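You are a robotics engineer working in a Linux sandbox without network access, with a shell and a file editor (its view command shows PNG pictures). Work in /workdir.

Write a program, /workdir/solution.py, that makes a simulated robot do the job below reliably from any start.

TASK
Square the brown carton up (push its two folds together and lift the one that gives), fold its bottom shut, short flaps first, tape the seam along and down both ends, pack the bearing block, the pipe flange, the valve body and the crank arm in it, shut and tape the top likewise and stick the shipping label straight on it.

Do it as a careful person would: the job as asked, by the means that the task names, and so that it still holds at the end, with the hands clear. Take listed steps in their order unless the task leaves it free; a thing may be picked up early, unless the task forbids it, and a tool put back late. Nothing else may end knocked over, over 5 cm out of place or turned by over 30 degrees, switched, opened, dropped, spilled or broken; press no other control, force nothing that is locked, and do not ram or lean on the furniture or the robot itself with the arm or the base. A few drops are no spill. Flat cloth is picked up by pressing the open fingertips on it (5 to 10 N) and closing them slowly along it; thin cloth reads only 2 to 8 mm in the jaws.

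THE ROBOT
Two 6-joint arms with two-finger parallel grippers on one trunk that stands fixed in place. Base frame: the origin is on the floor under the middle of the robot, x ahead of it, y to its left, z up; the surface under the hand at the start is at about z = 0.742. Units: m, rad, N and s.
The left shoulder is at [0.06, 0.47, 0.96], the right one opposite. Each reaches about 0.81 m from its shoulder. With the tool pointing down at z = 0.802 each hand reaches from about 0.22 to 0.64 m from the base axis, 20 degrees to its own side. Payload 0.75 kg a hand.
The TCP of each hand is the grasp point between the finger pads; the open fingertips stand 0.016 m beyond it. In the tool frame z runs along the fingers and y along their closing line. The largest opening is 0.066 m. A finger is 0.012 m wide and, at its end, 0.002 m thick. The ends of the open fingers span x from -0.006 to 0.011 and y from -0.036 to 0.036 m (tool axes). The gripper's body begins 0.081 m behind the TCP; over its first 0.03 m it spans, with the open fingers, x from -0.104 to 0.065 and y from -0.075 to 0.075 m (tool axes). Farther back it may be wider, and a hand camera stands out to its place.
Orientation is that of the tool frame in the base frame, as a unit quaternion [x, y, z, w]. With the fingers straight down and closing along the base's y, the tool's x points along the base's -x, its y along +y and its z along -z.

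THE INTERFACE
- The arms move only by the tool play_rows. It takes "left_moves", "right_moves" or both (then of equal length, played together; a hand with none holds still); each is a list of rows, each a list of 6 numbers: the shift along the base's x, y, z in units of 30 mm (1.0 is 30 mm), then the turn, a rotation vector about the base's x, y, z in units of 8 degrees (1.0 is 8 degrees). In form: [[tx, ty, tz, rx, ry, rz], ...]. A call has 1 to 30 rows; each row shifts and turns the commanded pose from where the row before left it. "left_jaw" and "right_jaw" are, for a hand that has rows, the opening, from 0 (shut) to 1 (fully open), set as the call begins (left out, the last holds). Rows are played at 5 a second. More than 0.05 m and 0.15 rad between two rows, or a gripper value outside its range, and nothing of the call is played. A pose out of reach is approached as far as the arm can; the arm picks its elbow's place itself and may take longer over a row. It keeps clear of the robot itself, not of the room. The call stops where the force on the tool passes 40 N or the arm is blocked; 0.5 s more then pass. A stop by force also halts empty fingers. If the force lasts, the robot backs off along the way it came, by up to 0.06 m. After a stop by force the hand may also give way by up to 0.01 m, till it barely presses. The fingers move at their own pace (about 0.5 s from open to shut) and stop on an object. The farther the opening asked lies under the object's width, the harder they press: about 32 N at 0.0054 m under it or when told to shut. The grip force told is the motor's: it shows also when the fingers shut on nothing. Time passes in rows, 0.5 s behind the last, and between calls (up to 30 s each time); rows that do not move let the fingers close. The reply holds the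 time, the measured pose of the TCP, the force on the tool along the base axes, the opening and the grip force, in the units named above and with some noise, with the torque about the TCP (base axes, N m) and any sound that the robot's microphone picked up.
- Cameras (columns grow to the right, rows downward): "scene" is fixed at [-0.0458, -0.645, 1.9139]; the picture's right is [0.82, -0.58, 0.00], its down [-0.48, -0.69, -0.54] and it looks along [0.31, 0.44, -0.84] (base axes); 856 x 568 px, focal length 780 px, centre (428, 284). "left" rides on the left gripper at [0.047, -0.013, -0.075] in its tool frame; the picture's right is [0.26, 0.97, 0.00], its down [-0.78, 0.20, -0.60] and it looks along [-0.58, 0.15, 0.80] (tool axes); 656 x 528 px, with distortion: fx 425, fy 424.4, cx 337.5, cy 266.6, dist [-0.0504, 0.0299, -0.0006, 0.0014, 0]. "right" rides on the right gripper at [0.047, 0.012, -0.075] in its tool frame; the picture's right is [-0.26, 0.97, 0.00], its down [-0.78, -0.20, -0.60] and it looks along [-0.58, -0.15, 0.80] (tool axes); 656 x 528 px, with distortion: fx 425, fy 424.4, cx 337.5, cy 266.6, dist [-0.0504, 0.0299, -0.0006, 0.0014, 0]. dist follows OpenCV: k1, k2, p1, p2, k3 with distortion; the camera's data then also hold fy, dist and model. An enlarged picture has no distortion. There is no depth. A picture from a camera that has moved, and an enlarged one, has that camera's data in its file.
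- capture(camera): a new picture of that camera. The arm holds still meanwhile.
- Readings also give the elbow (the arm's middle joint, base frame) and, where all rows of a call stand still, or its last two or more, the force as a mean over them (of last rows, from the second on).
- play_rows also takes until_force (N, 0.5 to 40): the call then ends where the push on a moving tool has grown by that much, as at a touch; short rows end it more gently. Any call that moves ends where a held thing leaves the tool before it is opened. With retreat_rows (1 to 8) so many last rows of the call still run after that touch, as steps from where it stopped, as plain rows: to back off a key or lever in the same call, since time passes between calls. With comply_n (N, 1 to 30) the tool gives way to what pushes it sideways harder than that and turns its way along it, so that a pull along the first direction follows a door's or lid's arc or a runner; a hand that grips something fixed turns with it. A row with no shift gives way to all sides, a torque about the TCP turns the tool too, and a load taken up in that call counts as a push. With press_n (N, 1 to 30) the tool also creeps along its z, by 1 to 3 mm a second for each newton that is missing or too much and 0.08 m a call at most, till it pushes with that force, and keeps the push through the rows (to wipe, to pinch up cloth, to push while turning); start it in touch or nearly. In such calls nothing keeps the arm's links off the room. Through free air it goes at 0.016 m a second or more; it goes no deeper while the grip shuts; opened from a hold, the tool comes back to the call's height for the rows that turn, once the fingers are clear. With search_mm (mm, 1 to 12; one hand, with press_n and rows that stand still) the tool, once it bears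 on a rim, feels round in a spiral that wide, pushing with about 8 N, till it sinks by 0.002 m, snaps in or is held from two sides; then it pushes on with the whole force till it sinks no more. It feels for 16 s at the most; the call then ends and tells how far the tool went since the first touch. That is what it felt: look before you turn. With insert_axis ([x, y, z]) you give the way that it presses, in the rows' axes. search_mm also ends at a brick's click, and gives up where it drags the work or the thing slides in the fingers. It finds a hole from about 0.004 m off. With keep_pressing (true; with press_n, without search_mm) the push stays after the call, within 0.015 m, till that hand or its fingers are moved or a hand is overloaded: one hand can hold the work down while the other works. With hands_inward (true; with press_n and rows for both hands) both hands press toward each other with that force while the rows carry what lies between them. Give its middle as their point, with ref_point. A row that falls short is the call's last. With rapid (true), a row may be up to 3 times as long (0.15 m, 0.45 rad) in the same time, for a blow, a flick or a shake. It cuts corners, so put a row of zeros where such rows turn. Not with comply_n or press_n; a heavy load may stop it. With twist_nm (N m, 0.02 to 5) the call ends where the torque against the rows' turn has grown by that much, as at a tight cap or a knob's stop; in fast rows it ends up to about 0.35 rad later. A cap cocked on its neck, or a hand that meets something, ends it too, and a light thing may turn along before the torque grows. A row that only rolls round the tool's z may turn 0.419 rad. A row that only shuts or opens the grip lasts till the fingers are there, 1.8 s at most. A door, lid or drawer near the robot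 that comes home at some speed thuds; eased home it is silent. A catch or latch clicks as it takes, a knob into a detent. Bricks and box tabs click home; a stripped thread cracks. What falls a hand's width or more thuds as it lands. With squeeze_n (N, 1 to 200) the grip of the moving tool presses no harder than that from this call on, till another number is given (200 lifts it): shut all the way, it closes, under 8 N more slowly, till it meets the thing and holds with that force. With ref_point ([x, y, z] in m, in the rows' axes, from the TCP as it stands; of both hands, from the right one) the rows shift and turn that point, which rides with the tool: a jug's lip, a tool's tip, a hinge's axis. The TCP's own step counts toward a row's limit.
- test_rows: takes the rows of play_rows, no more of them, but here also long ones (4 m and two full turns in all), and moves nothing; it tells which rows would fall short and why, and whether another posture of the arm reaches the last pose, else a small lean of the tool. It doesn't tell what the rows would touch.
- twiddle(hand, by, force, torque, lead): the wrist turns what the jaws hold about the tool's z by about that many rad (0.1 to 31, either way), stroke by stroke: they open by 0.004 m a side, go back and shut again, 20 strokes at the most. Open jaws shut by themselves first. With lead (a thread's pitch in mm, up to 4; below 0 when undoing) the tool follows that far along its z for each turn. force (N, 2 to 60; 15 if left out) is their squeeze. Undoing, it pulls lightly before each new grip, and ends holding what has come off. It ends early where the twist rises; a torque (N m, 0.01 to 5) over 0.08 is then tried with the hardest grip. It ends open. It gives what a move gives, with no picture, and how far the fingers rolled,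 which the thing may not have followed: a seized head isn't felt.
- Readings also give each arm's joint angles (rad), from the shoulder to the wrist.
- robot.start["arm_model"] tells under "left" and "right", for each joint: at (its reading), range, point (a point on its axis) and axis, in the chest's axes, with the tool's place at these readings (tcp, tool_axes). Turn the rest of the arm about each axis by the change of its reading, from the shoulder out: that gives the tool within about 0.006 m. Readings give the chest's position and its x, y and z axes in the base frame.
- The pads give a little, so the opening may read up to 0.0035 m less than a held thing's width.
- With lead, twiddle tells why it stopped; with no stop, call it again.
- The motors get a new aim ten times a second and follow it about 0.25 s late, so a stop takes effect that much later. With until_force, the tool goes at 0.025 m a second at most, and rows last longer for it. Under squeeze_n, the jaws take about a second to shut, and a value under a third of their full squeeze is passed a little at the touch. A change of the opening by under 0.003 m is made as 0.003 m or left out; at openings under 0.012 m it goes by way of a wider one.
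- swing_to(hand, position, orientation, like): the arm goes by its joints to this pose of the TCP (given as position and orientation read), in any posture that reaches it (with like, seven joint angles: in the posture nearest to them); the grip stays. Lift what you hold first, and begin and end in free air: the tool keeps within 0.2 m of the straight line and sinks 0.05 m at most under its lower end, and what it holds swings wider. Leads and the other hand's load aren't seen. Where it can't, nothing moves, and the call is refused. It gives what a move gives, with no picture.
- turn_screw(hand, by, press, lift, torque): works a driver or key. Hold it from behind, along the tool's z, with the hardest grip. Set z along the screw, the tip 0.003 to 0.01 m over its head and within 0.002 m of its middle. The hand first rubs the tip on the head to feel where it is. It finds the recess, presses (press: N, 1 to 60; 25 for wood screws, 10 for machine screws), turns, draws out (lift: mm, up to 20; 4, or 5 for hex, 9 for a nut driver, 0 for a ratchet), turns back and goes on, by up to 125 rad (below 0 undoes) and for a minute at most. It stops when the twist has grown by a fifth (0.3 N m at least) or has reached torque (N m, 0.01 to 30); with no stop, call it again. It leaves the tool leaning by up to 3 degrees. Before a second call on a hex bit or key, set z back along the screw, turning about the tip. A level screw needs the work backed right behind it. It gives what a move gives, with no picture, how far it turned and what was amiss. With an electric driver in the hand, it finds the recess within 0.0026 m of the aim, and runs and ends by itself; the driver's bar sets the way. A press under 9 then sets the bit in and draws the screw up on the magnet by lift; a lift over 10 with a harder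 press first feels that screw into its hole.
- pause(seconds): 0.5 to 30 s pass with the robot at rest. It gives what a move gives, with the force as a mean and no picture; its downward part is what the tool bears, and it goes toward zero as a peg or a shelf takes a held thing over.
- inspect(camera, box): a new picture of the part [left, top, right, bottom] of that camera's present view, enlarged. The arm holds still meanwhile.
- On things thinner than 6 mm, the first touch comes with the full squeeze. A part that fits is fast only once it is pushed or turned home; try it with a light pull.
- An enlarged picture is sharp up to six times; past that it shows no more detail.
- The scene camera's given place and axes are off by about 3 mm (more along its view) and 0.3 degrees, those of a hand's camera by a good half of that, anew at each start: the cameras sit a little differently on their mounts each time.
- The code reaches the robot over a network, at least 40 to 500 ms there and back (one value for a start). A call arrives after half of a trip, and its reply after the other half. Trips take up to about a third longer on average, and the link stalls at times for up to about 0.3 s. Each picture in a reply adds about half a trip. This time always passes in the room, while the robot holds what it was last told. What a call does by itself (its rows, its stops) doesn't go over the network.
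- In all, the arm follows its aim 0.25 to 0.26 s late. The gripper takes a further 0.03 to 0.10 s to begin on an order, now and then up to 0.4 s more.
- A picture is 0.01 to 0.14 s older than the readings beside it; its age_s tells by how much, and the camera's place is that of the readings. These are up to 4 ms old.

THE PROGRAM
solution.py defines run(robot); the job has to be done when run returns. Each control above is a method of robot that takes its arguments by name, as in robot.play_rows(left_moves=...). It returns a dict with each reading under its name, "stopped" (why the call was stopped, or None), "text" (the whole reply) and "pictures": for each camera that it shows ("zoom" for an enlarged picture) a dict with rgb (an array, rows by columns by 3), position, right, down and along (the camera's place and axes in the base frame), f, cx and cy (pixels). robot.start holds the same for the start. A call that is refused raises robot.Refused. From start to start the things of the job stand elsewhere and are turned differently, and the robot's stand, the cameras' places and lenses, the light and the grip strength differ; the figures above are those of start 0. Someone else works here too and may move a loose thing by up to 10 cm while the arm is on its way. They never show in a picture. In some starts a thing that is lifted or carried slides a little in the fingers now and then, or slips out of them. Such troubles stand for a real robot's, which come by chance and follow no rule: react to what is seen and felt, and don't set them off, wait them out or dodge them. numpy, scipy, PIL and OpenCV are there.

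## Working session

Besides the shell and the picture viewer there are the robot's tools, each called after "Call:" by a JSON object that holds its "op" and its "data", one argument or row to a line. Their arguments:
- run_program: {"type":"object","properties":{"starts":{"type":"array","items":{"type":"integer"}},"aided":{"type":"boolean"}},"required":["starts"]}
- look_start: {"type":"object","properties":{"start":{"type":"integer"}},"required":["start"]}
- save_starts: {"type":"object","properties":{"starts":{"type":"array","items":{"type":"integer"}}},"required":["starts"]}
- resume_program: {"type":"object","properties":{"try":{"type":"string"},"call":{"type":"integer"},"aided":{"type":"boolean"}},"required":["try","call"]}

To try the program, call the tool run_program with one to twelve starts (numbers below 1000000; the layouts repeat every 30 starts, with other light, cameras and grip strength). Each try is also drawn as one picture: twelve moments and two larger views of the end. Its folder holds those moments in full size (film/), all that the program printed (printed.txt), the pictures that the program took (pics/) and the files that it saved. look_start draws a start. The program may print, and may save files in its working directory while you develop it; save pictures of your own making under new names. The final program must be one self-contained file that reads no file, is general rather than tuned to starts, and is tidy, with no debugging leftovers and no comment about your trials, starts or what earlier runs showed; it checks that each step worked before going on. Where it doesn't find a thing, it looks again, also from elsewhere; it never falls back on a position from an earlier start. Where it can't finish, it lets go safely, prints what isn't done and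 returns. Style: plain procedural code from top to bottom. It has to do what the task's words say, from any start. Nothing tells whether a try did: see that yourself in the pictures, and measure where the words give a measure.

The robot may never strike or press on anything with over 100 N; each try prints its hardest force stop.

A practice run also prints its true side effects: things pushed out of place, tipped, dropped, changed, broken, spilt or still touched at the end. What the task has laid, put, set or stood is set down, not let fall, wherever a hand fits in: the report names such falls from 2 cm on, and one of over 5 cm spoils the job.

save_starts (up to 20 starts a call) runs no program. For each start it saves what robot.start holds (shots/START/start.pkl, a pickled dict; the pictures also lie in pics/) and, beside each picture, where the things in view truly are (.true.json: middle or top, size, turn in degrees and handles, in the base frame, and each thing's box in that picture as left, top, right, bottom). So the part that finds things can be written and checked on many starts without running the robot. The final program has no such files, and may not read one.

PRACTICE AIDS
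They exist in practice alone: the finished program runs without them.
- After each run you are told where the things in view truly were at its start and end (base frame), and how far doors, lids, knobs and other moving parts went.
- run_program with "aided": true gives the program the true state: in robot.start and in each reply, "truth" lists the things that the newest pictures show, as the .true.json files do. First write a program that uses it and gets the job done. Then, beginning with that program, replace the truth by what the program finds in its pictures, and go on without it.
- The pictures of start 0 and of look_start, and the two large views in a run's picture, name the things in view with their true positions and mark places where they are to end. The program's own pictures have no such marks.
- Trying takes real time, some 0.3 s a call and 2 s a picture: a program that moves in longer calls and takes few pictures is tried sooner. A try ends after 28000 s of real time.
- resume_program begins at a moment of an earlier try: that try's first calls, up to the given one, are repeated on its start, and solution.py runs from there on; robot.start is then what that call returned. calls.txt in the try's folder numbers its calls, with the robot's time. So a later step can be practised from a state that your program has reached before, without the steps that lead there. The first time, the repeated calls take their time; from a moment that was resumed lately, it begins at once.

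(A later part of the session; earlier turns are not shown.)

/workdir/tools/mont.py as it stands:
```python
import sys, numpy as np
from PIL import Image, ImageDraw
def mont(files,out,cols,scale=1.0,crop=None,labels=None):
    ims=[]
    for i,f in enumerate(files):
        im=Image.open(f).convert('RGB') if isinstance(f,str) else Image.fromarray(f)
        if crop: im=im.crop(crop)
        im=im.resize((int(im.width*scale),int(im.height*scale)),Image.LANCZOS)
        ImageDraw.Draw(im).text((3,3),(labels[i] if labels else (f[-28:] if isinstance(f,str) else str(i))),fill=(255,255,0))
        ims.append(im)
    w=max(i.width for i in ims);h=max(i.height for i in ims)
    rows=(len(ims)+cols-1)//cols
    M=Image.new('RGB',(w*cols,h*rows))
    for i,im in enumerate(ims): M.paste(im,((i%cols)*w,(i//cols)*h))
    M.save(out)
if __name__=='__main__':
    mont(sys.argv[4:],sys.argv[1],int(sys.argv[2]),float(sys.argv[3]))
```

```bash
cd /workdir; cat src/geom.py src/motion.py
```

```text
import numpy as np
import cv2
from scipy.spatial.transform import Rotation

HANDS = ("left", "right")
SIDE = {"left": 1.0, "right": -1.0}
EX, EY, EZ = np.eye(3)
DEG = np.pi / 180
TABLE_Z = 0.740
MAT_Z = 0.742


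def vec(*a):
    return np.array(a, float)


def unit(v):
    return np.asarray(v, float) / max(np.linalg.norm(v), 1e-12)


def rot(v):
    return cv2.Rodrigues(np.asarray(v, float).reshape(3, 1))[0]


def rotvec(R):
    return Rotation.from_matrix(R).as_rotvec()


def wrap(a):
    return (a + np.pi) % (2 * np.pi) - np.pi


def pose(p=(0, 0, 0), R=None):
    T = np.eye(4)
    T[:3, 3] = p
    if R is not None:
        T[:3, :3] = R
    return T


def inv(T):
    return pose(-T[:3, :3].T @ T[:3, 3], T[:3, :3].T)


def at(T, p):
    return np.asarray(p, float) @ T[:3, :3].T + T[:3, 3]


def shifted(T, d):
    return pose(T[:3, 3] + d, T[:3, :3])


def turned(T, v, about):
    R = rot(v)
    return pose(about + R @ (T[:3, 3] - about), R @ T[:3, :3])


def blend(A, B, s):
    return pose(A[:3, 3] + s * (B[:3, 3] - A[:3, 3]), rot(s * rotvec(B[:3, :3] @ A[:3, :3].T)) @ A[:3, :3])


def gap(A, B):
    return np.linalg.norm(A[:3, 3] - B[:3, 3]), np.linalg.norm(rotvec(B[:3, :3] @ A[:3, :3].T))


def axes(z, y):
    """Tool axes with the fingers along z and their closing line as near to y as can be."""
    z = unit(z)
    x = unit(np.cross(y, z))
    return np.column_stack([x, np.cross(z, x), z])


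# ---------------------------------------------------------------- arm model

UPPER_ARM, FOREARM, HAND_LENGTH, ELBOW_OFFSET = 0.3058, 0.300, 0.1997, 0.1959
JOINT_LOW = vec(-3.054, -1.815, 0.035, -3.054, -1.833, -3.054)
JOINT_HIGH = vec(3.054, 1.222, 3.107, 3.054, 2.199, 3.054)


def shoulder(hand):
    return vec(0.06, 0.47 * SIDE[hand], 0.96)


def ry(a):
    c, s = np.cos(a), np.sin(a)
    return np.array([[c, 0, s], [0, 1, 0], [-s, 0, c]])


def rz(a):
    c, s = np.cos(a), np.sin(a)
    return np.array([[c, -s, 0], [s, c, 0], [0, 0, 1]])


def arm_chain(hand, q):
    """Tool pose, and a point and the axis of each joint, for six joint angles."""
    s = -SIDE[hand]
    R0 = rz(s * q[0])
    base = shoulder(hand)
    elbow = base + R0 @ ry(q[1] + ELBOW_OFFSET)[:, 2] * UPPER_ARM
    R2 = R0 @ ry(q[1] + q[2])
    wrist = elbow + R2[:, 2] * FOREARM
    R3 = R2 @ rz(s * q[3])
    R5 = R3 @ ry(q[4]) @ rz(s * q[5])
    points = np.array([base, base, elbow, wrist, wrist, wrist])
    dirs = np.array([s * EZ, R0[:, 1], R0[:, 1], s * R2[:, 2], R3[:, 1], s * R5[:, 2]])
    return pose(wrist + R5[:, 2] * HAND_LENGTH, R5), points, dirs


def arm_solutions(hand, T):
    """The elbow-up joint angles for a tool pose, wrist bent down first; none where it is out of reach."""
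    s = -SIDE[hand]
    w = T[:3, 3] - T[:3, 2] * HAND_LENGTH - shoulder(hand)
    r, d = np.hypot(w[0], w[1]), np.linalg.norm(w)
    if d >= UPPER_ARM + FOREARM or d < 0.05:
        return []
    bend = np.arccos((d * d - UPPER_ARM ** 2 - FOREARM ** 2) / (2 * UPPER_ARM * FOREARM))
    upper = np.arctan2(r, w[2]) - np.arctan2(FOREARM * np.sin(bend), UPPER_ARM + FOREARM * np.cos(bend))
    yaw = np.arctan2(w[1], w[0])
    M = (rz(yaw) @ ry(upper + bend)).T @ T[:3, :3]
    a, b, c = np.arctan2(M[1, 2], M[0, 2]), np.arccos(np.clip(M[2, 2], -1, 1)), np.arctan2(M[2, 1], -M[2, 0])
    first = [s * yaw, upper - ELBOW_OFFSET, bend + ELBOW_OFFSET]
    return [vec(*first, s * a, b, s * c), vec(*first, wrap(s * a + np.pi), -b, wrap(s * c + np.pi))]


def reach(hand, T):
    return np.linalg.norm(T[:3, 3] - T[:3, 2] * HAND_LENGTH - shoulder(hand))
from vision import *

# ---------------------------------------------------------------- moving

JAW = 0.066
TIP = vec(0.004, 0, 0.016)
STIFFNESS = vec(48, 200, 200, 70, 37, 10)
STICKING = vec(0.25, 0.70, 0.42, 0.15, 0.05, 0.22) * DEG


class Trouble(Exception):
    """A step that can't be finished."""


def note(*a):
    pass


def begin(robot):
    S = {"robot": robot, "reply": robot.start, "errors": np.zeros(len(ERRORS_SPREAD)), "errors cov": np.diag(ERRORS_SPREAD ** 2),
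         "order": {}, "aim": {}, "joints": {}, "heading": {}, "push": {}, "pushing": {}, "bias": {hand: np.zeros(6) for hand in HANDS}}
    for hand in HANDS:
        resume_from_here(S, hand)
    return S


def read_pose(S, hand):
    reply = S["reply"]
    return pose(reply[hand + "_position"], Rotation.from_quat(reply[hand + "_orientation"]).as_matrix())


def offsets(S, hand):
    return S["errors"][ERRORS_AT[hand]:ERRORS_AT[hand] + 6]


def tool(S, hand):
    """Where the tool truly is."""
    q = read_joints(S["reply"], hand)
    return arm_chain(hand, q + offsets(S, hand))[0] @ inv(arm_chain(hand, q)[0]) @ read_pose(S, hand)


def tip(S, hand):
    return at(tool(S, hand), TIP)


def tip_pose(p, R):
    return pose(p - R @ TIP, R)


def width(S, hand):
    return S["reply"][hand + "_grip_width"]


def resume_from_here(S, hand):
    S["order"][hand] = read_pose(S, hand)
    S["aim"][hand] = tool(S, hand)
    S["joints"][hand] = read_joints(S["reply"], hand) + offsets(S, hand)
    S["heading"][hand], S["bias"][hand] = np.zeros(6), np.zeros(6)
    S["push"][hand] = S["pushing"][hand] = np.zeros(3)


def joints_for(hand, T, near):
    found = arm_solutions(hand, T)
    return min(found, key=lambda q: np.abs(q - near)[3:].sum()) if found else near


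def blend_push(S, hand, share):
    return S["pushing"][hand] + share * (S["push"][hand] - S["pushing"][hand])


def orders_for(S, hand, path):
    """The poses to command so that the tool truly follows the path: each joint is led by its friction."""
    q, heading, bias, orders = S["joints"][hand], S["heading"][hand], S["bias"][hand], []
    for T in path:
        q, before = joints_for(hand, T, q), q
        heading = np.clip(heading + (q - before) / (0.25 * STICKING), -1, 1)
        model, points, dirs = arm_chain(hand, q)
        push = blend_push(S, hand, (len(orders) + 1) / len(path))
        load = np.clip(np.hypot(*(points[3] - points[0])[:2]) / 0.45, 0.55, 1.05)
        led = q - offsets(S, hand) + STICKING * vec(1, load, 1, 1, 1, 1) * heading
        order = arm_chain(hand, led + np.cross(dirs, at(T, TIP) - points) @ push / STIFFNESS)[0] @ inv(model) @ T
        orders.append((pose(order[:3, 3] + bias[:3], rot(bias[3:]) @ order[:3, :3]), q, heading))
    return orders


def follow(S, left=None, right=None, jaws=None, **options):
    """Play paths of true tool poses, one pose to a row. Returns why they were cut short, or None."""
    paths = {hand: list(path) for hand, path in zip(HANDS, (left, right)) if path is not None}
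    count = max(len(path) for path in paths.values())
    paths = {hand: path + path[-1:] * (count - len(path)) for hand, path in paths.items()}
    done = 0
    while done < count:
        orders = {hand: orders_for(S, hand, path[done:done + 30]) for hand, path in paths.items()}
        rows, used = {hand: [] for hand in paths}, 0
        for k in range(min(30, count - done)):
            gaps = [gap(S["order"][hand], orders[hand][k][0]) for hand in paths]
            parts = min(30, max(1, *(int(np.ceil(max(d / 0.048, a / 0.145))) for d, a in gaps)))
            if len(rows[next(iter(paths))]) + parts > 30:
                break
            for hand in paths:
                A, (B, S["joints"][hand], S["heading"][hand]) = S["order"][hand], orders[hand][k]
                row = np.concatenate([(B[:3, 3] - A[:3, 3]) / 0.03, rotvec(B[:3, :3] @ A[:3, :3].T) / (8 * DEG)]) / parts
                rows[hand] += [row.tolist()] * parts
                S["order"][hand], S["aim"][hand] = B, paths[hand][done + k]
            used += 1
        call = dict(options)
        for hand in paths:
            call[hand + "_moves"] = rows[hand]
            if jaws and hand in jaws and done == 0:
                call[hand + "_jaw"] = float(np.clip(jaws[hand] / JAW, 0, 1))
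        S["reply"] = S["robot"].play_rows(**call)
        done += used
        S["pushing"].update({hand: S["push"][hand] for hand in paths})
        if S["reply"]["stopped"]:
            note("stopped", S["reply"]["stopped"])
            for hand in HANDS:
                resume_from_here(S, hand)
            return S["reply"]["stopped"]
    return None


def move(S, left=None, right=None, step=0.035, turn=0.14, **options):
    """Straight lines through one pose or a list of poses for each hand; lists are walked side by side."""
    goals = {hand: [g] if isinstance(g, np.ndarray) else list(g) for hand, g in zip(HANDS, (left, right)) if g is not None}
    paths, last = {hand: [] for hand in goals}, dict(S["aim"])
    for k in range(max(len(g) for g in goals.values())):
        ahead = {hand: g[min(k, len(g) - 1)] for hand, g in goals.items()}
        count = max(1, *(int(np.ceil(max(np.divide(gap(last[hand], T), (step, turn))) - 1e-6)) for hand, T in ahead.items()))
        for hand, T in ahead.items():
            paths[hand] += [blend(last[hand], T, (i + 1) / count) for i in range(count)]
            last[hand] = T
    return follow(S, **paths, **options)


def go(S, hand, goal, jaw=None, **options):
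    return move(S, **{hand: goal}, jaws=None if jaw is None else {hand: jaw}, **options)


def set_jaw(S, hand, opening, rows=3, **options):
    follow(S, **{hand: [S["aim"][hand]] * rows}, jaws={hand: opening}, **options)
    return width(S, hand)


def lag(S, hand):
    """How far the tool is from its aim: shift and turn."""
    A, T = S["aim"][hand], tool(S, hand)
    return np.concatenate([A[:3, 3] - T[:3, 3], rotvec(A[:3, :3] @ T[:3, :3].T)])


def settle(S, *hands, within=0.002, tries=3):
    """In free air, take out what the soft joints leave between the aim and the tool."""
    for _ in range(tries):
        off = [hand for hand in hands if np.linalg.norm(lag(S, hand)[:3]) > within or np.linalg.norm(lag(S, hand)[3:]) > 0.03]
        if not off:
            return
        for hand in off:
            miss = joints_for(hand, tool(S, hand), S["joints"][hand]) - S["joints"][hand]
            S["heading"][hand] = np.clip(S["heading"][hand] - miss / (0.25 * STICKING) * (np.abs(miss) > 0.12 * DEG), -1, 1)
            limit = np.repeat([0.02, 0.08], 3)
            S["bias"][hand] = np.clip(S["bias"][hand] + 0.8 * lag(S, hand), -limit, limit)
        follow(S, **{hand: [S["aim"][hand]] for hand in off})


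def rest(S, seconds=0.5):
    S["reply"] = S["robot"].pause(seconds=seconds)


def look(S, camera):
    return make_view(S, camera, S["robot"].capture(camera=camera)["pictures"][camera], S["reply"])


def look_closely(S, points):
    """An enlarged picture of the scene camera round these points."""
    picture = S["scene"]
    h, w = picture["rgb"].shape[:2]
    uv = project(picture, points)
    size = min(max(np.ptp(uv[:, 0]) / w, np.ptp(uv[:, 1]) / h, 1 / 6) * vec(w, h), vec(w, h), key=lambda s: s[0])
    corner = np.clip((uv.min(0) + uv.max(0) - size) / 2, 0, vec(w, h) - size)
    box = [int(round(v)) for v in (*corner, *(corner + size))]
    return make_view(S, "scene", S["robot"].inspect(camera="scene", box=box)["pictures"]["zoom"], S["reply"])


def leaning(tilt, towards, closing):
    """Tool axes with the fingers down, leant by tilt so that they point towards a bearing, closing along another."""
    z = vec(np.sin(tilt) * np.cos(towards), np.sin(tilt) * np.sin(towards), -np.cos(tilt))
    lean = rot(unit(np.cross(-EZ, z)) * abs(tilt))
    return lean @ axes(-EZ, vec(np.cos(closing), np.sin(closing), 0))


def parked(hand):
    return pose((0.27, 0.40 * SIDE[hand], 1.0), axes(-EZ, EY))
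```

```bash
cd /workdir; cat src/vision.py src/survey.py src/dev.py
```

```text
from geom import *

# ---------------------------------------------------------------- pictures

# The calibration: shift and turn of the scene camera, then for each arm six joint offsets and its camera's shift and turn.
ERRORS_AT = {"left": 6, "right": 18}
ARM_SPREAD = np.concatenate([vec(0.8, 0.5, 0.6, 2.5, 2.0, 2.5) * DEG, np.full(3, 0.002), np.full(3, 0.2 * DEG)])
ERRORS_SPREAD = np.concatenate([np.full(3, 0.004), np.full(3, 0.3 * DEG), ARM_SPREAD, ARM_SPREAD])
BOX_CORNERS = np.array([[i, j, k] for i in (0, 1) for j in (0, 1) for k in (0, 1)], float)
BOX_EDGES = [(a, a + b) for a in range(8) for b in (1, 2, 4) if not a & b]


def block(low, high):
    return np.asarray(low, float) + BOX_CORNERS * (np.asarray(high, float) - low)


def make_view(S, camera, picture, reply):
    """A picture without distortion, with its camera's true pose and a mask of what the robot hides."""
    rgb = picture["rgb"]
    f, cx, cy = float(picture["f"]), float(picture["cx"]), float(picture["cy"])
    if "dist" in picture:
        K = np.array([[f, 0, cx], [0, picture["fy"], cy], [0, 0, 1]])
        rgb = cv2.undistort(rgb, K, np.asarray(picture["dist"], float), None,
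                            np.array([[f, 0, cx], [0, f, cy], [0, 0, 1]]))
    u, _, vt = np.linalg.svd(np.column_stack([picture["right"], picture["down"], picture["along"]]))
    soft = cv2.GaussianBlur(rgb.astype(np.float32), (0, 0), 0.7)
    log = np.log(soft + 6)
    view = {"camera": camera, "rgb": rgb, "soft": soft, "f": f, "c": vec(cx, cy), "read": pose(picture["position"], u @ vt),
            "red": log[..., 0] - log[..., 1], "blue": log[..., 2] - log[..., 1], "light": log[..., 1],
            "jitter": np.repeat([0.0005, 0.0008] if camera == "scene" else [0.001, 0.004], 3)}
    if camera != "scene":
        view["joints"] = read_joints(reply, camera)
    view["T"] = camera_pose(view, S["errors"])[0]
    hidden = np.zeros(rgb.shape[:2], np.uint8)
    for hand in HANDS:
        k = ERRORS_AT[hand]
        solids = robot_solids(hand, read_joints(reply, hand) + S["errors"][k:k + 6], reply[hand + "_grip_width"])
        for solid in solids[:2] if hand == camera else solids:
            paint(hidden, view, solid)
    view["hidden"] = cv2.dilate(hidden, np.ones((9, 9), np.uint8))
    return view


def read_joints(reply, hand):
    return np.delete(np.array(reply[hand + "_joint angles"], float), 2)


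def project(view, points, T=None):
    T = view["T"] if T is None else T
    q = (np.asarray(points, float) - T[:3, 3]) @ T[:3, :3]
    return q[..., :2] / np.maximum(q[..., 2:], 0.005) * view["f"] + view["c"]


def back_project(view, pixels, z):
    rays = np.concatenate([(np.asarray(pixels, float) - view["c"]) / view["f"], np.ones(np.shape(pixels)[:-1] + (1,))], -1)
    rays = rays @ view["T"][:3, :3].T
    return view["T"][:3, 3] + rays * ((z - view["T"][2, 3]) / rays[..., 2:])


def paint(mask, view, points, T=None, value=1):
    """Fill the outline of a convex solid, cut off just in front of the camera."""
    T = view["T"] if T is None else T
    depth = (points - T[:3, 3]) @ T[:3, 2] - 0.012
    if depth.max() <= 0:
        return
    if depth.min() < 0:
        a, b, da, db = points[depth > 0], points[depth <= 0], depth[depth > 0], depth[depth <= 0]
        share = (da[:, None] / (da[:, None] - db[None]))[..., None]
        points = np.vstack([a, (a[:, None] + share * (b[None] - a[:, None])).reshape(-1, 3)])
    uv = np.clip(project(view, points, T), -30000, 30000)
    cv2.fillConvexPoly(mask, cv2.convexHull(np.round(uv * 8).astype(np.int32)), value, cv2.LINE_8, 3)


def sample(image, uv):
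    uv = np.asarray(uv, np.float32)
    flat = uv.reshape(-1, 1, 2)
    parts = [cv2.remap(image, flat[i:i + 30000], None, cv2.INTER_LINEAR, borderMode=cv2.BORDER_REPLICATE)
             for i in range(0, len(flat), 30000)]
    return np.concatenate(parts).reshape(uv.shape[:-1] + image.shape[2:])


def ramp(x, low, high):
    return np.clip((x - low) / (high - low), 0, 1).astype(np.float32)


def colour(view, name):
    if name not in view:
        r, b = view["red"], view["blue"]
        if name == "card":
            view[name] = ramp(r - b, 0.18, 0.42) * ramp(r, 0.0, 0.1)
        elif name == "not bench":
            view[name] = ramp(r, -0.32, -0.12)
    return view[name]


def finger_solids(width):
    solids = []
    for s in (1, -1):
        tip = block((-0.002, -0.001, 0.017), (0.011, 0.004, 0.017))[::2]
        root = block((-0.020, -0.001, -0.060), (0.028, 0.028, -0.060))[::2]
        solids.append((np.vstack([tip, root]) + vec(0, width / 2, 0)) * vec(1, s, 1))
    return solids


def outline_samples(view, T, solids, spacing):
    """Points on the outline of a set of blocks: corner numbers, the share between them and the outward normal."""
    h, w = view["hidden"].shape
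    mask = np.zeros((h, w), np.uint8)
    for solid in solids:
        paint(mask, view, solid, T)
    corners = solids.reshape(-1, 3)
    ahead = (corners - T[:3, 3]) @ T[:3, 2] > 0.02
    uv = project(view, corners, T)
    found = []
    for k in range(len(solids)):
        own = uv[8 * k:8 * k + 8]
        for a, b in BOX_EDGES:
            d = own[b] - own[a]
            length = np.hypot(*d)
            if length < spacing or not (ahead[8 * k + a] and ahead[8 * k + b]):
                continue
            n = vec(d[1], -d[0]) / length
            off = ((own - own[a]) @ n)[ahead[8 * k:8 * k + 8]]
            if off.max() > 1e-3:
                if off.min() < -1e-3:
                    continue
                n = -n
            count = min(int(length / spacing), 200)
            share = (np.arange(count) + 0.5) / count
            found.append(np.column_stack([np.full(count, 8 * k + a), np.full(count, 8 * k + b), share, np.tile(n, (count, 1))]))
    if not found:
        return np.zeros((0, 5))
    s = np.vstack(found)
    p = project(view, edge_points(corners, s), T)
    keep = (p[:, 0] > 4) & (p[:, 0] < w - 5) & (p[:, 1] > 4) & (p[:, 1] < h - 5)
    s, p = s[keep], p[keep]
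    keep = np.ones(len(s), bool)
    for step in (1.8, 3.5):
        q = np.round(p + step * s[:, 3:]).astype(int)
        keep &= mask[q[:, 1], q[:, 0]] == 0
    q = np.round(p).astype(int)
    return s[keep & (view["hidden"][q[:, 1], q[:, 0]] == 0)]


def edge_points(corners, s):
    a, b = corners[s[:, 0].astype(int)], corners[s[:, 1].astype(int)]
    return a + s[:, 2:3] * (b - a)


def find_edges(view, name, p, n, span):
    """Along each normal, the offset of the nearest clear step from the colour to anything else, and its strength."""
    steps = np.arange(-int(span) - 3, int(span) + 3.01, 1.0)
    line = p[:, None] + steps[None, :, None] * n[:, None]
    score = sample(colour(view, name), line)
    hidden = sample(view["hidden"].astype(np.float32), line)
    fall = (score[:, :-6] + score[:, 1:-5] + score[:, 2:-4] - score[:, 4:-2] - score[:, 5:-1] - score[:, 6:]) / 3
    fall *= (hidden[:, :-6] + hidden[:, 6:]) < 0.01
    best = np.argmax(fall * (1 - 0.35 * np.abs(steps[3:-3]) / span), 1)
    strength = fall[np.arange(len(p)), best]
    offset = steps[3:-3][best]
    fine = np.arange(-3, 3.01, 0.5)
    rgb = sample(view["soft"], p[:, None] + (offset[:, None] + fine)[..., None] * n[:, None])
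    slope = np.linalg.norm(rgb[:, 2:] - rgb[:, :-2], axis=2) ** 3 + 1e-6
    return offset + (slope @ fine[1:-1]) / slope.sum(1), strength


def camera_pose(view, errors):
    """Where the camera truly is, and how each calibration number shifts and turns it."""
    J = np.zeros((6, len(errors)))
    if view["camera"] == "scene":
        J[:, :6] = np.eye(6)
        T = view["read"]
        return pose(T[:3, 3] + errors[:3], rot(errors[3:6]) @ T[:3, :3]), J
    hand, k = view["camera"], ERRORS_AT[view["camera"]]
    tool, points, dirs = arm_chain(hand, view["joints"] + errors[k:k + 6])
    mount = inv(arm_chain(hand, view["joints"])[0]) @ view["read"]
    T = tool @ pose(mount[:3, 3] + errors[k + 6:k + 9], rot(errors[k + 9:k + 12]) @ mount[:3, :3])
    J[:3, k:k + 6] = np.cross(dirs, T[:3, 3] - points).T
    J[3:, k:k + 6] = dirs.T
    J[:3, k + 6:k + 9] = J[3:, k + 9:k + 12] = tool[:3, :3]
    return T, J


def fit_outlines(S, model, start, sigma, views, spans=(24, 14, 8, 5, 4), spacing=6, learn=False):
    """Fit the numbers of a model to the outlines seen in the views; model(x) is a list of (colour, blocks).

    Returns the numbers, their spread and, for each view, the count of outline points and of those that agree
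    with the picture. With learn, the calibration is fitted along with the model and kept."""
    start, sigma = np.asarray(start, float), np.asarray(sigma, float)
    n, m = len(start), len(S["errors"]) if learn else 0
    centre = np.concatenate([start, S["errors"][:m], np.zeros(6 * len(views))])
    prior = np.diag(np.concatenate([sigma, np.ones(m)] + [v["jitter"] for v in views]) ** -2.0)
    prior[n:n + m, n:n + m] = np.linalg.inv(S["errors cov"])[:m, :m]
    z, H, counts = centre.copy(), prior, np.zeros((len(views), 2), int)
    for span in spans:
        groups = model(z[:n])
        nudged = [model(z[:n] + 1e-3 * sigma * e) for e in np.eye(n)]
        rows, misses, trusts, owners = [], [], [], []
        for i, view in enumerate(views):
            T, chain = camera_pose(view, z[n:n + m] if learn else S["errors"])
            own = slice(n + m + 6 * i, n + m + 6 * i + 6)
            T = view["T"] = pose(T[:3, 3] + z[own][:3], rot(z[own][3:]) @ T[:3, :3])
            for g, (name, solids) in enumerate(groups):
                s = outline_samples(view, T, solids, spacing)
                if not len(s):
                    continue
                X = edge_points(solids.reshape(-1, 3), s)
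                p, normal = project(view, X), s[:, 3:]
                offset, strength = find_edges(view, name, p, normal, span * max(1.0, view["f"] / 1100))
                depth = (X - T[:3, 3]) @ T[:3, 2]
                slope = np.column_stack([normal * view["f"], -np.sum(normal * (p - view["c"]), 1)]) / depth[:, None] @ T[:3, :3].T
                J = np.zeros((len(s), len(z)))
                for k in range(n):
                    J[:, k] = np.sum(slope * (edge_points(nudged[k][g][1].reshape(-1, 3), s) - X), 1) / (1e-3 * sigma[k])
                J[:, own] = -np.hstack([slope, np.cross(X - T[:3, 3], slope)])
                J[:, n:n + m] = J[:, own] @ chain[:, :m]
                coarse = max(1.0, view["f"] / 1100)
                rows.append(J / coarse)
                misses.append(-offset / coarse)
                trusts.append(ramp(strength, 0.2, 0.5))
                owners.append(np.full(len(s), i))
        if not rows:
            break
        J, r, trust, owner = np.vstack(rows), np.concatenate(misses), np.concatenate(trusts), np.concatenate(owners)
        step = np.zeros(len(z))
        for scale in np.maximum(span / vec(1.5, 2.5, 3.5, 4.5), 0.8):
            weight = trust / (1 + ((r + J @ step) / scale) ** 2) ** 2 / (4 * scale ** 2)
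            H = J.T @ (weight[:, None] * J) + prior
            step = -np.linalg.solve(H, J.T @ (weight * r) + prior @ (z - centre))
        z = z + step
        good = (np.abs(r + J @ step) < 2.0) & (trust > 0.3)
        counts = np.array([[np.sum(owner == i), np.sum(good[owner == i])] for i in range(len(views))])
    cov = np.linalg.inv(H)
    if learn:
        S["errors"], S["errors cov"] = z[n:n + m], cov[n:n + m, n:n + m]
    return z[:n], np.sqrt(np.diag(cov)[:n]), counts


def ground_map(view, image, z, xs, ys):
    """An image of the view laid on the level z, and where that level is seen."""
    X, Y = np.meshgrid(xs, ys, indexing="ij")
    points = np.stack([X, Y, np.full_like(X, z)], -1)
    uv = project(view, points).astype(np.float32)
    seen = cv2.remap(1 - view["hidden"], uv, None, cv2.INTER_NEAREST) > 0
    seen &= (points - view["T"][:3, 3]) @ view["T"][:3, 2] > 0.03
    return cv2.remap(image, uv, None, cv2.INTER_LINEAR), seen


def robot_solids(hand, q, width):
    """Rough blocks round an arm, for telling which parts of a picture it hides."""
    tool, points, dirs = arm_chain(hand, q)
    solids = [at(tool, s) for s in finger_solids(width)]
    solids.append(at(tool, block((-0.045, -0.078, -0.125), (0.045, 0.078, -0.058))))
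    solids.append(at(tool, block((-0.125, -0.030, -0.150), (0.070, 0.035, -0.060))))
    solids.append(at(tool, block((-0.050, -0.045, -0.230), (0.045, 0.045, -0.110))))
    for a, b in ((points[1], points[2]), (points[2], points[3])):
        solids.append(at(pose(a, axes(b - a, dirs[1])), block((-0.06, -0.05, -0.04), (0.045, 0.05, np.linalg.norm(b - a) + 0.02))))
    solids.append(shoulder(hand) + block((-0.10, -0.10, -0.13), (0.10, 0.10, 0.03)))
    return solids


# ---------------------------------------------------------------- the carton

LENGTH, WIDTH, BOARD, FLAP = 0.220, 0.150, 0.0035, 0.0764
HALF_LONG, HALF_SHORT = 0.0506, 0.0468
WALLS = ("front", "right", "back", "left")


def wall_frames(fold):
    """Frames on the walls' inner faces: x along the wall, y towards the top flaps, z into the carton.

    The carton's own frame lies in the middle of the front wall's inner face."""
    frames, T = {}, pose((-LENGTH / 2, 0, 0))
    for k, wall in enumerate(WALLS):
        size = WIDTH if k % 2 else LENGTH
        frames[wall] = T @ pose((size / 2, 0, 0))
        T = T @ pose((size, 0, 0), ry(-(np.pi - fold if k % 2 else fold)))
    return frames


def flap_frame(frames, wall, end, angle):
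    """Frame on a flap's crease, with end * y running out to its tip; end is -1 for the bottom, 1 for the top."""
    half = HALF_SHORT if wall in ("left", "right") else HALF_LONG
    return frames[wall] @ pose((0, end * half, -BOARD / 2), rot(EX * end * angle))


def carton_solids(T, fold, flaps):
    frames, solids = wall_frames(fold), []
    for k, wall in enumerate(WALLS):
        size, half = (WIDTH / 2, HALF_SHORT) if k % 2 else (LENGTH / 2, HALF_LONG)
        solids.append(at(T @ frames[wall], block((-size, -half, -BOARD), (size, half, 0))))
        for end in (-1, 1):
            solids.append(at(T @ flap_frame(frames, wall, end, flaps.get((wall, end), 0.0)),
                             block((-size + 0.0025, 0, -BOARD / 2), (size - 0.0025, end * FLAP, BOARD / 2))))
    return np.array(solids)
from motion import *

# ---------------------------------------------------------------- the flat carton and the calibration

FLAT_FOLD = 2 * DEG
MAT_SIZE = vec(0.304, 0.423)
GRID_X, GRID_Y = np.arange(0.10, 0.80, 0.004), np.arange(-0.55, 0.45, 0.004)


def lying(x, y, yaw):
    """The carton on its front wall; at yaw 0 its top flaps point away from the robot."""
    return pose((x, y, MAT_Z + BOARD), rz(yaw - np.pi / 2))


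def best_rectangle(score, size, yaws):
    """Middle, yaw and mean score of the rectangle that covers the most of a ground map."""
    best, cell = (-np.inf,), GRID_X[1] - GRID_X[0]
    reach_ = int(np.hypot(*size) / 2 / cell) + 1
    X, Y = np.mgrid[-reach_:reach_ + 1, -reach_:reach_ + 1] * cell
    for yaw in yaws:
        inside = (np.abs(X * np.cos(yaw) + Y * np.sin(yaw)) < size[0] / 2) & (np.abs(Y * np.cos(yaw) - X * np.sin(yaw)) < size[1] / 2)
        total = cv2.filter2D(score, -1, inside.astype(np.float32) / inside.sum(), borderType=cv2.BORDER_CONSTANT)
        i, j = np.unravel_index(np.argmax(total), total.shape)
        if total[i, j] > best[0]:
            best = (total[i, j], vec(GRID_X[i], GRID_Y[j]), yaw)
    return best[1], best[2], best[0]


def mean_map(views, name, z):
    total, count = np.zeros((len(GRID_X), len(GRID_Y)), np.float32), 0
    for view in views:
        image, seen = ground_map(view, colour(view, name), z, GRID_X, GRID_Y)
        total, count = total + (2 * image - 1) * seen, count + seen
    return (total / np.maximum(count, 1)).astype(np.float32)


def flat_model(x):
    return [("card", carton_solids(lying(*x[:3]), FLAT_FOLD, {}))]


def guess_flat(views):
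    middle, yaw, score = best_rectangle(mean_map(views, "card", 0.75), (0.25, 0.37), np.arange(-60, 61, 3) * DEG)
    return vec(*(middle + WIDTH / 2 * vec(-np.sin(yaw), np.cos(yaw))), yaw), score


def viewing_pose(hand, target, distance, R):
    """The pose with these axes at which the free part of the hand's picture is centred on the target."""
    s = SIDE[hand]
    return pose(target - R @ (unit(vec(-0.42, 0.08 * s, 0.88)) * distance + vec(0.047, -0.012 * s, -0.075)), R)


def survey_poses(hand, target):
    s, poses = SIDE[hand], []
    for tilt, towards, yaw, distance in ((15, 50, -75, 0.40), (35, 20, -100, 0.36), (10, 70, -25, 0.40), (40, 85, -40, 0.33),
                                         (25, 60, 25, 0.38), (20, 45, 70, 0.36)):
        T = viewing_pose(hand, target, distance, leaning(tilt * DEG, -s * towards * DEG, np.pi / 2 + s * yaw * DEG))
        T[0, 3], T[2, 3] = np.clip(T[0, 3], 0.22, 0.5), max(T[2, 3], 0.92)
        while reach(hand, T) > 0.57:
            T = shifted(T, 0.01 * unit((shoulder(hand) - T[:3, 3]) * vec(1, 1, 0)))
        poses.append(T)
    return poses


def survey(S):
    """Find the flat carton and calibrate the cameras and the joints on it and on the mat."""
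    first = [make_view(S, camera, picture, S["reply"]) for camera, picture in S["robot"].start["pictures"].items()]
    move(S, parked("left"), parked("right"), jaws={"left": JAW, "right": JAW})
    S["scene"] = look(S, "scene")
    x, score = guess_flat(first + [S["scene"]])
    note("guess", x, score)
    middle = at(lying(*x), (WIDTH / 2, 0, 0))
    views = [look_closely(S, middle + block((-0.2, -0.27, 0), (0.2, 0.27, 0)))]
    for hand in HANDS:
        for T in survey_poses(hand, middle):
            go(S, hand, T)
            rest(S)
            views.append(look(S, hand))
        go(S, hand, parked(hand))
    S["views"] = views
    return calibrate(S, views, x)


def calibrate(S, views, x):
    spread = S["errors cov"]
    x, _, counts = fit_outlines(S, flat_model, x, (0.02, 0.02, 0.08), views, (50, 40, 30, 20, 12, 8, 5), 8, learn=True)
    note("carton", x, counts.T)
    mat = best_rectangle(mean_map(views, "not bench", MAT_Z), MAT_SIZE, [0.0])
    S["errors cov"] = spread
    x, sd, counts = fit_outlines(S, flat_model, x, (0.02, 0.02, 0.08), views, (8, 5, 4, 4), learn=True)
    note("carton", x, sd, counts.T, mat)
    note("errors", S["errors"][:6], S["errors"][6:12] / DEG, S["errors"][12:15], S["errors"][18:24] / DEG, S["errors"][24:27])
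    S["flat"] = x
    return x
import pickle,sys,os,json
import motion
from motion import *
LOG=[None]
def fmt(x):
    if isinstance(x,np.ndarray): return np.round(x,4).tolist() if x.dtype.kind=='f' else x.tolist()
    if isinstance(x,(float,np.floating)): return round(float(x),4)
    if isinstance(x,(tuple,list)): return [fmt(y) for y in x]
    if isinstance(x,dict): return {k:fmt(y) for k,y in x.items()}
    return x
def L(*a):
    if LOG[0] is None: LOG[0]=open('log.txt','w')
    print(*[fmt(x) for x in a],file=LOG[0],flush=True)
def hook():
    for m in list(sys.modules.values()):
        if getattr(m,'__file__','') and str(m.__file__).startswith('/workdir/src') and hasattr(m,'note'): m.note=L
def save(S,tag):
    n=S['robot']._n-1+S.get('call0',0)
    d={k:v for k,v in S.items() if k not in('robot','views')}
    d['call0']=n
    d['scene']={k:v for k,v in d['scene'].items() if k in('rgb','T','f','c','camera','read')}
    pickle.dump(d,open(f'state_{tag}.pkl','wb')); L('== saved',tag,'call',n,'t',S['reply']['t'])
def load(robot,run,tag):
    S=pickle.load(open(f'/workdir/runs/{run}/state_{tag}.pkl','rb')); S['robot']=robot
    if 'joints' not in S:
        S['joints']={h:read_joints(S['reply'],h)+offsets(S,h) for h in HANDS};S['heading']={h:np.zeros(6) for h in HANDS}
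    for k in('push','pushing'): S.setdefault(k,{h:np.zeros(3) for h in HANDS})
    return S
def truth(r):
    return {t['name'].replace('brown carton ',''):t for t in r.get('truth',[])}
def show(S,tag='',hands=HANDS):
    r=S['reply']
    for h in hands: L(tag,h,'t',r['t'],'tip',tip(S,h),'lag',(lag(S,h)[:3]*1000).round(1),(lag(S,h)[3:]/DEG).round(1),'F',r[h+'_contact_force'],'w',width(S,h))
def angles(S,tag='',r=None):
    t=truth(r or S['reply'])
    c=t.get('brown carton',{})
    L(tag,'carton',c.get('centre'),c.get('yaw'),c.get('tilt'),' '.join(sorted(''.join(w[0] if w!='back' else 'k' for w in k.split())+'=%g'%v['now'] for k,v in t.items() if 'now' in v and (abs(v['now'])>0.9))))
def snap(S,tag,c=(0.42,0,0.8),r=0.22,cams=()):
    uv=project(S['scene'],np.array(c)+block((-r*0.7,-r,-0.06),(r*0.7,r,r*0.5)))
    h,w=S['scene']['rgb'].shape[:2]
    k=min(1,max(np.ptp(uv[:,0])/w,np.ptp(uv[:,1])/h,1/6));size=k*vec(w,h)
    co=np.clip((uv.min(0)+uv.max(0)-size)/2,0,vec(w,h)-size)
    rr=S['robot'].inspect(camera='scene',box=[int(v) for v in (*co,*(co+size))])
    S['snapn']=S.get('snapn',0)+1
    cv2.imwrite(f"s_{S['snapn']:03d}_{tag}.png",rr['pictures']['zoom']['rgb'][...,::-1])
    for cam in cams:
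        cv2.imwrite(f"s_{S['snapn']:03d}_{tag}_{cam}.png",S['robot'].capture(camera=cam)['pictures'][cam]['rgb'][...,::-1])
    if 'truth' in rr: angles(S,tag,rr)
    return rr
def fold(S,tag='',cams=()):
    t=truth(snap(S,tag,cams=cams))
    return t['left wall']['now'] if 'left wall' in t else t['right wall']['now'] if 'right wall' in t else 180-t['back wall']['now']
def draw(v,groups):
    im=v['rgb'].copy()
    im[v['hidden']>0]=im[v['hidden']>0]//2+np.array([0,0,60],'u1')
    for name,sol in groups:
        s=outline_samples(v,v['T'],sol,3)
        if len(s):
            for p in project(v,edge_points(sol.reshape(-1,3),s)): cv2.circle(im,(int(round(p[0])),int(round(p[1]))),1,(255,0,255),-1)
    return im
```

```bash
cd /workdir
cp solution.py tools/exp021.py; cat tools/last.sh; ls runs | tail -8; ls runs/021_start8; cat runs/021_start8/log.txt | cut -c1-200; tools/last.sh 021_start8 's_*' 3 0.55 >/dev/null
```

```text
#!/bin/bash
# usage: last.sh [run] [glob] [cols] [scale] : log + montage of newest run
d=${1:-$(ls -d /workdir/runs/* | tail -1)}; [ -d "$d" ] || d=/workdir/runs/$1; echo $d
cut -c1-${W:-330} $d/log.txt | tail -${N:-60}
cd $d; f=$(ls ${2:-s_*.png} 2>/dev/null); [ -n "$f" ] && python3 /workdir/tools/mont.py /tmp/m.png ${3:-3} ${4:-0.6} $f
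exit 0
014_start8
015_start8
016_start8
017_start8
018_start8
019_start8
020_start8
021_start8
calls.txt
film
film.png
log.txt
pics
printed.txt
s_001_9.png
s_002_spun.png
s_003_p20.png
s_004_p30.png
s_005_p42.png
s_006_p54.png
s_007_back.png
s_008_free.png
s_009_free.png
solution.py
state_54.pkl
state_9.pkl
state_free.pkl
hover R [272.3, 2.7, 13.8] [-0.0, 2.0, -5.0] L [-115.4, 0.3, 14.3] [-7.0, -6.0, 3.0]
down R [272.9, 4.6, 2.1] [0.0, 3.0, 5.0] L [-119.7, -2.6, -0.3] [-3.0, -4.0, 25.0]
touch R [247.5, 3.3, 14.6] [6.0, -12.0, 4.0] L [-119.8, -2.7, -0.3] [-5.0, -3.0, 25.0]
touch R [249.3, 1.8, 6.9] [5.0, -12.0, 3.0] L [-119.8, -2.6, -0.3] [-4.0, -4.0, 27.0]
touch R [249.2, 2.3, 10.5] [6.0, -12.0, 1.0] L [-119.8, -2.6, -0.3] [-4.0, -5.0, 27.0]
push R [248.6, 2.2, 10.5] [18.0, -11.0, 3.0] L [-120.0, -2.5, -0.3] [-4.0, -4.0, 26.0]
9 R [247.5, 0.4, 23.5] [18.0, -1.0, -4.0] L [-120.1, -2.6, -0.3] [-4.0, -3.0, 26.0]
9 carton [0.444, 0.025, 0.744] -75.0 0 kw=172.9 lw=7.1
== saved 9 call 56 t 68.2
stopped stopped in row 18 (left hand): the force on the tool passed its limit at 40 N (the readings are from after the stop); the commanded pose is now the measured one
spun R [241.8, 1.1, 25.9] [1.0, 1.0, -0.0] L [-132.2, -4.4, 0.3] [5.0, 2.0, 2.0]
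spun carton [0.444, 0.031, 0.746] -75.0 1 kw=175 lw=5
20 R [235.6, -4.4, 48.1] [15.0, -1.0, -3.0] L [-133.0, -3.6, 0.5] [1.0, -1.0, 3.0]
p20 carton [0.443, 0.031, 0.744] -76.0 0 kw=163.3 lw=16.7
30 R [226.2, -2.2, 72.7] [13.0, -1.0, -2.0] L [-133.6, -3.5, 0.3] [1.0, 0.0, 4.0]
p30 carton [0.443, 0.031, 0.744] -76.0 0 kw=153.2 lw=26.8
42 R [208.4, 0.3, 99.8] [9.0, -3.0, -1.0] L [-133.9, -3.4, 0.3] [0.0, -1.0, 3.0]
p42 carton [0.444, 0.031, 0.744] -76.0 0 kw=140.8 lw=39.2
54 R [188.1, -0.4, 118.8] [8.0, -4.0, -1.0] L [-136.5, 0.6, 0.4] [0.0, 1.0, 3.0]
p54 carton [0.444, 0.033, 0.744] -76.0 0 kw=130.7 ltf=2.7 lw=49.3
== saved 54 call 66 t 81.8
back carton [0.444, 0.033, 0.744] -76.0 0 kw=149.1 ltf=1.6 lw=31
free carton [0.444, 0.032, 0.744] -76.0 0 kw=164.8 lw=15.2
free carton [0.444, 0.032, 0.744] -76.0 0 kw=164.8 lw=15.2
== saved free call 72 t 98.8
```

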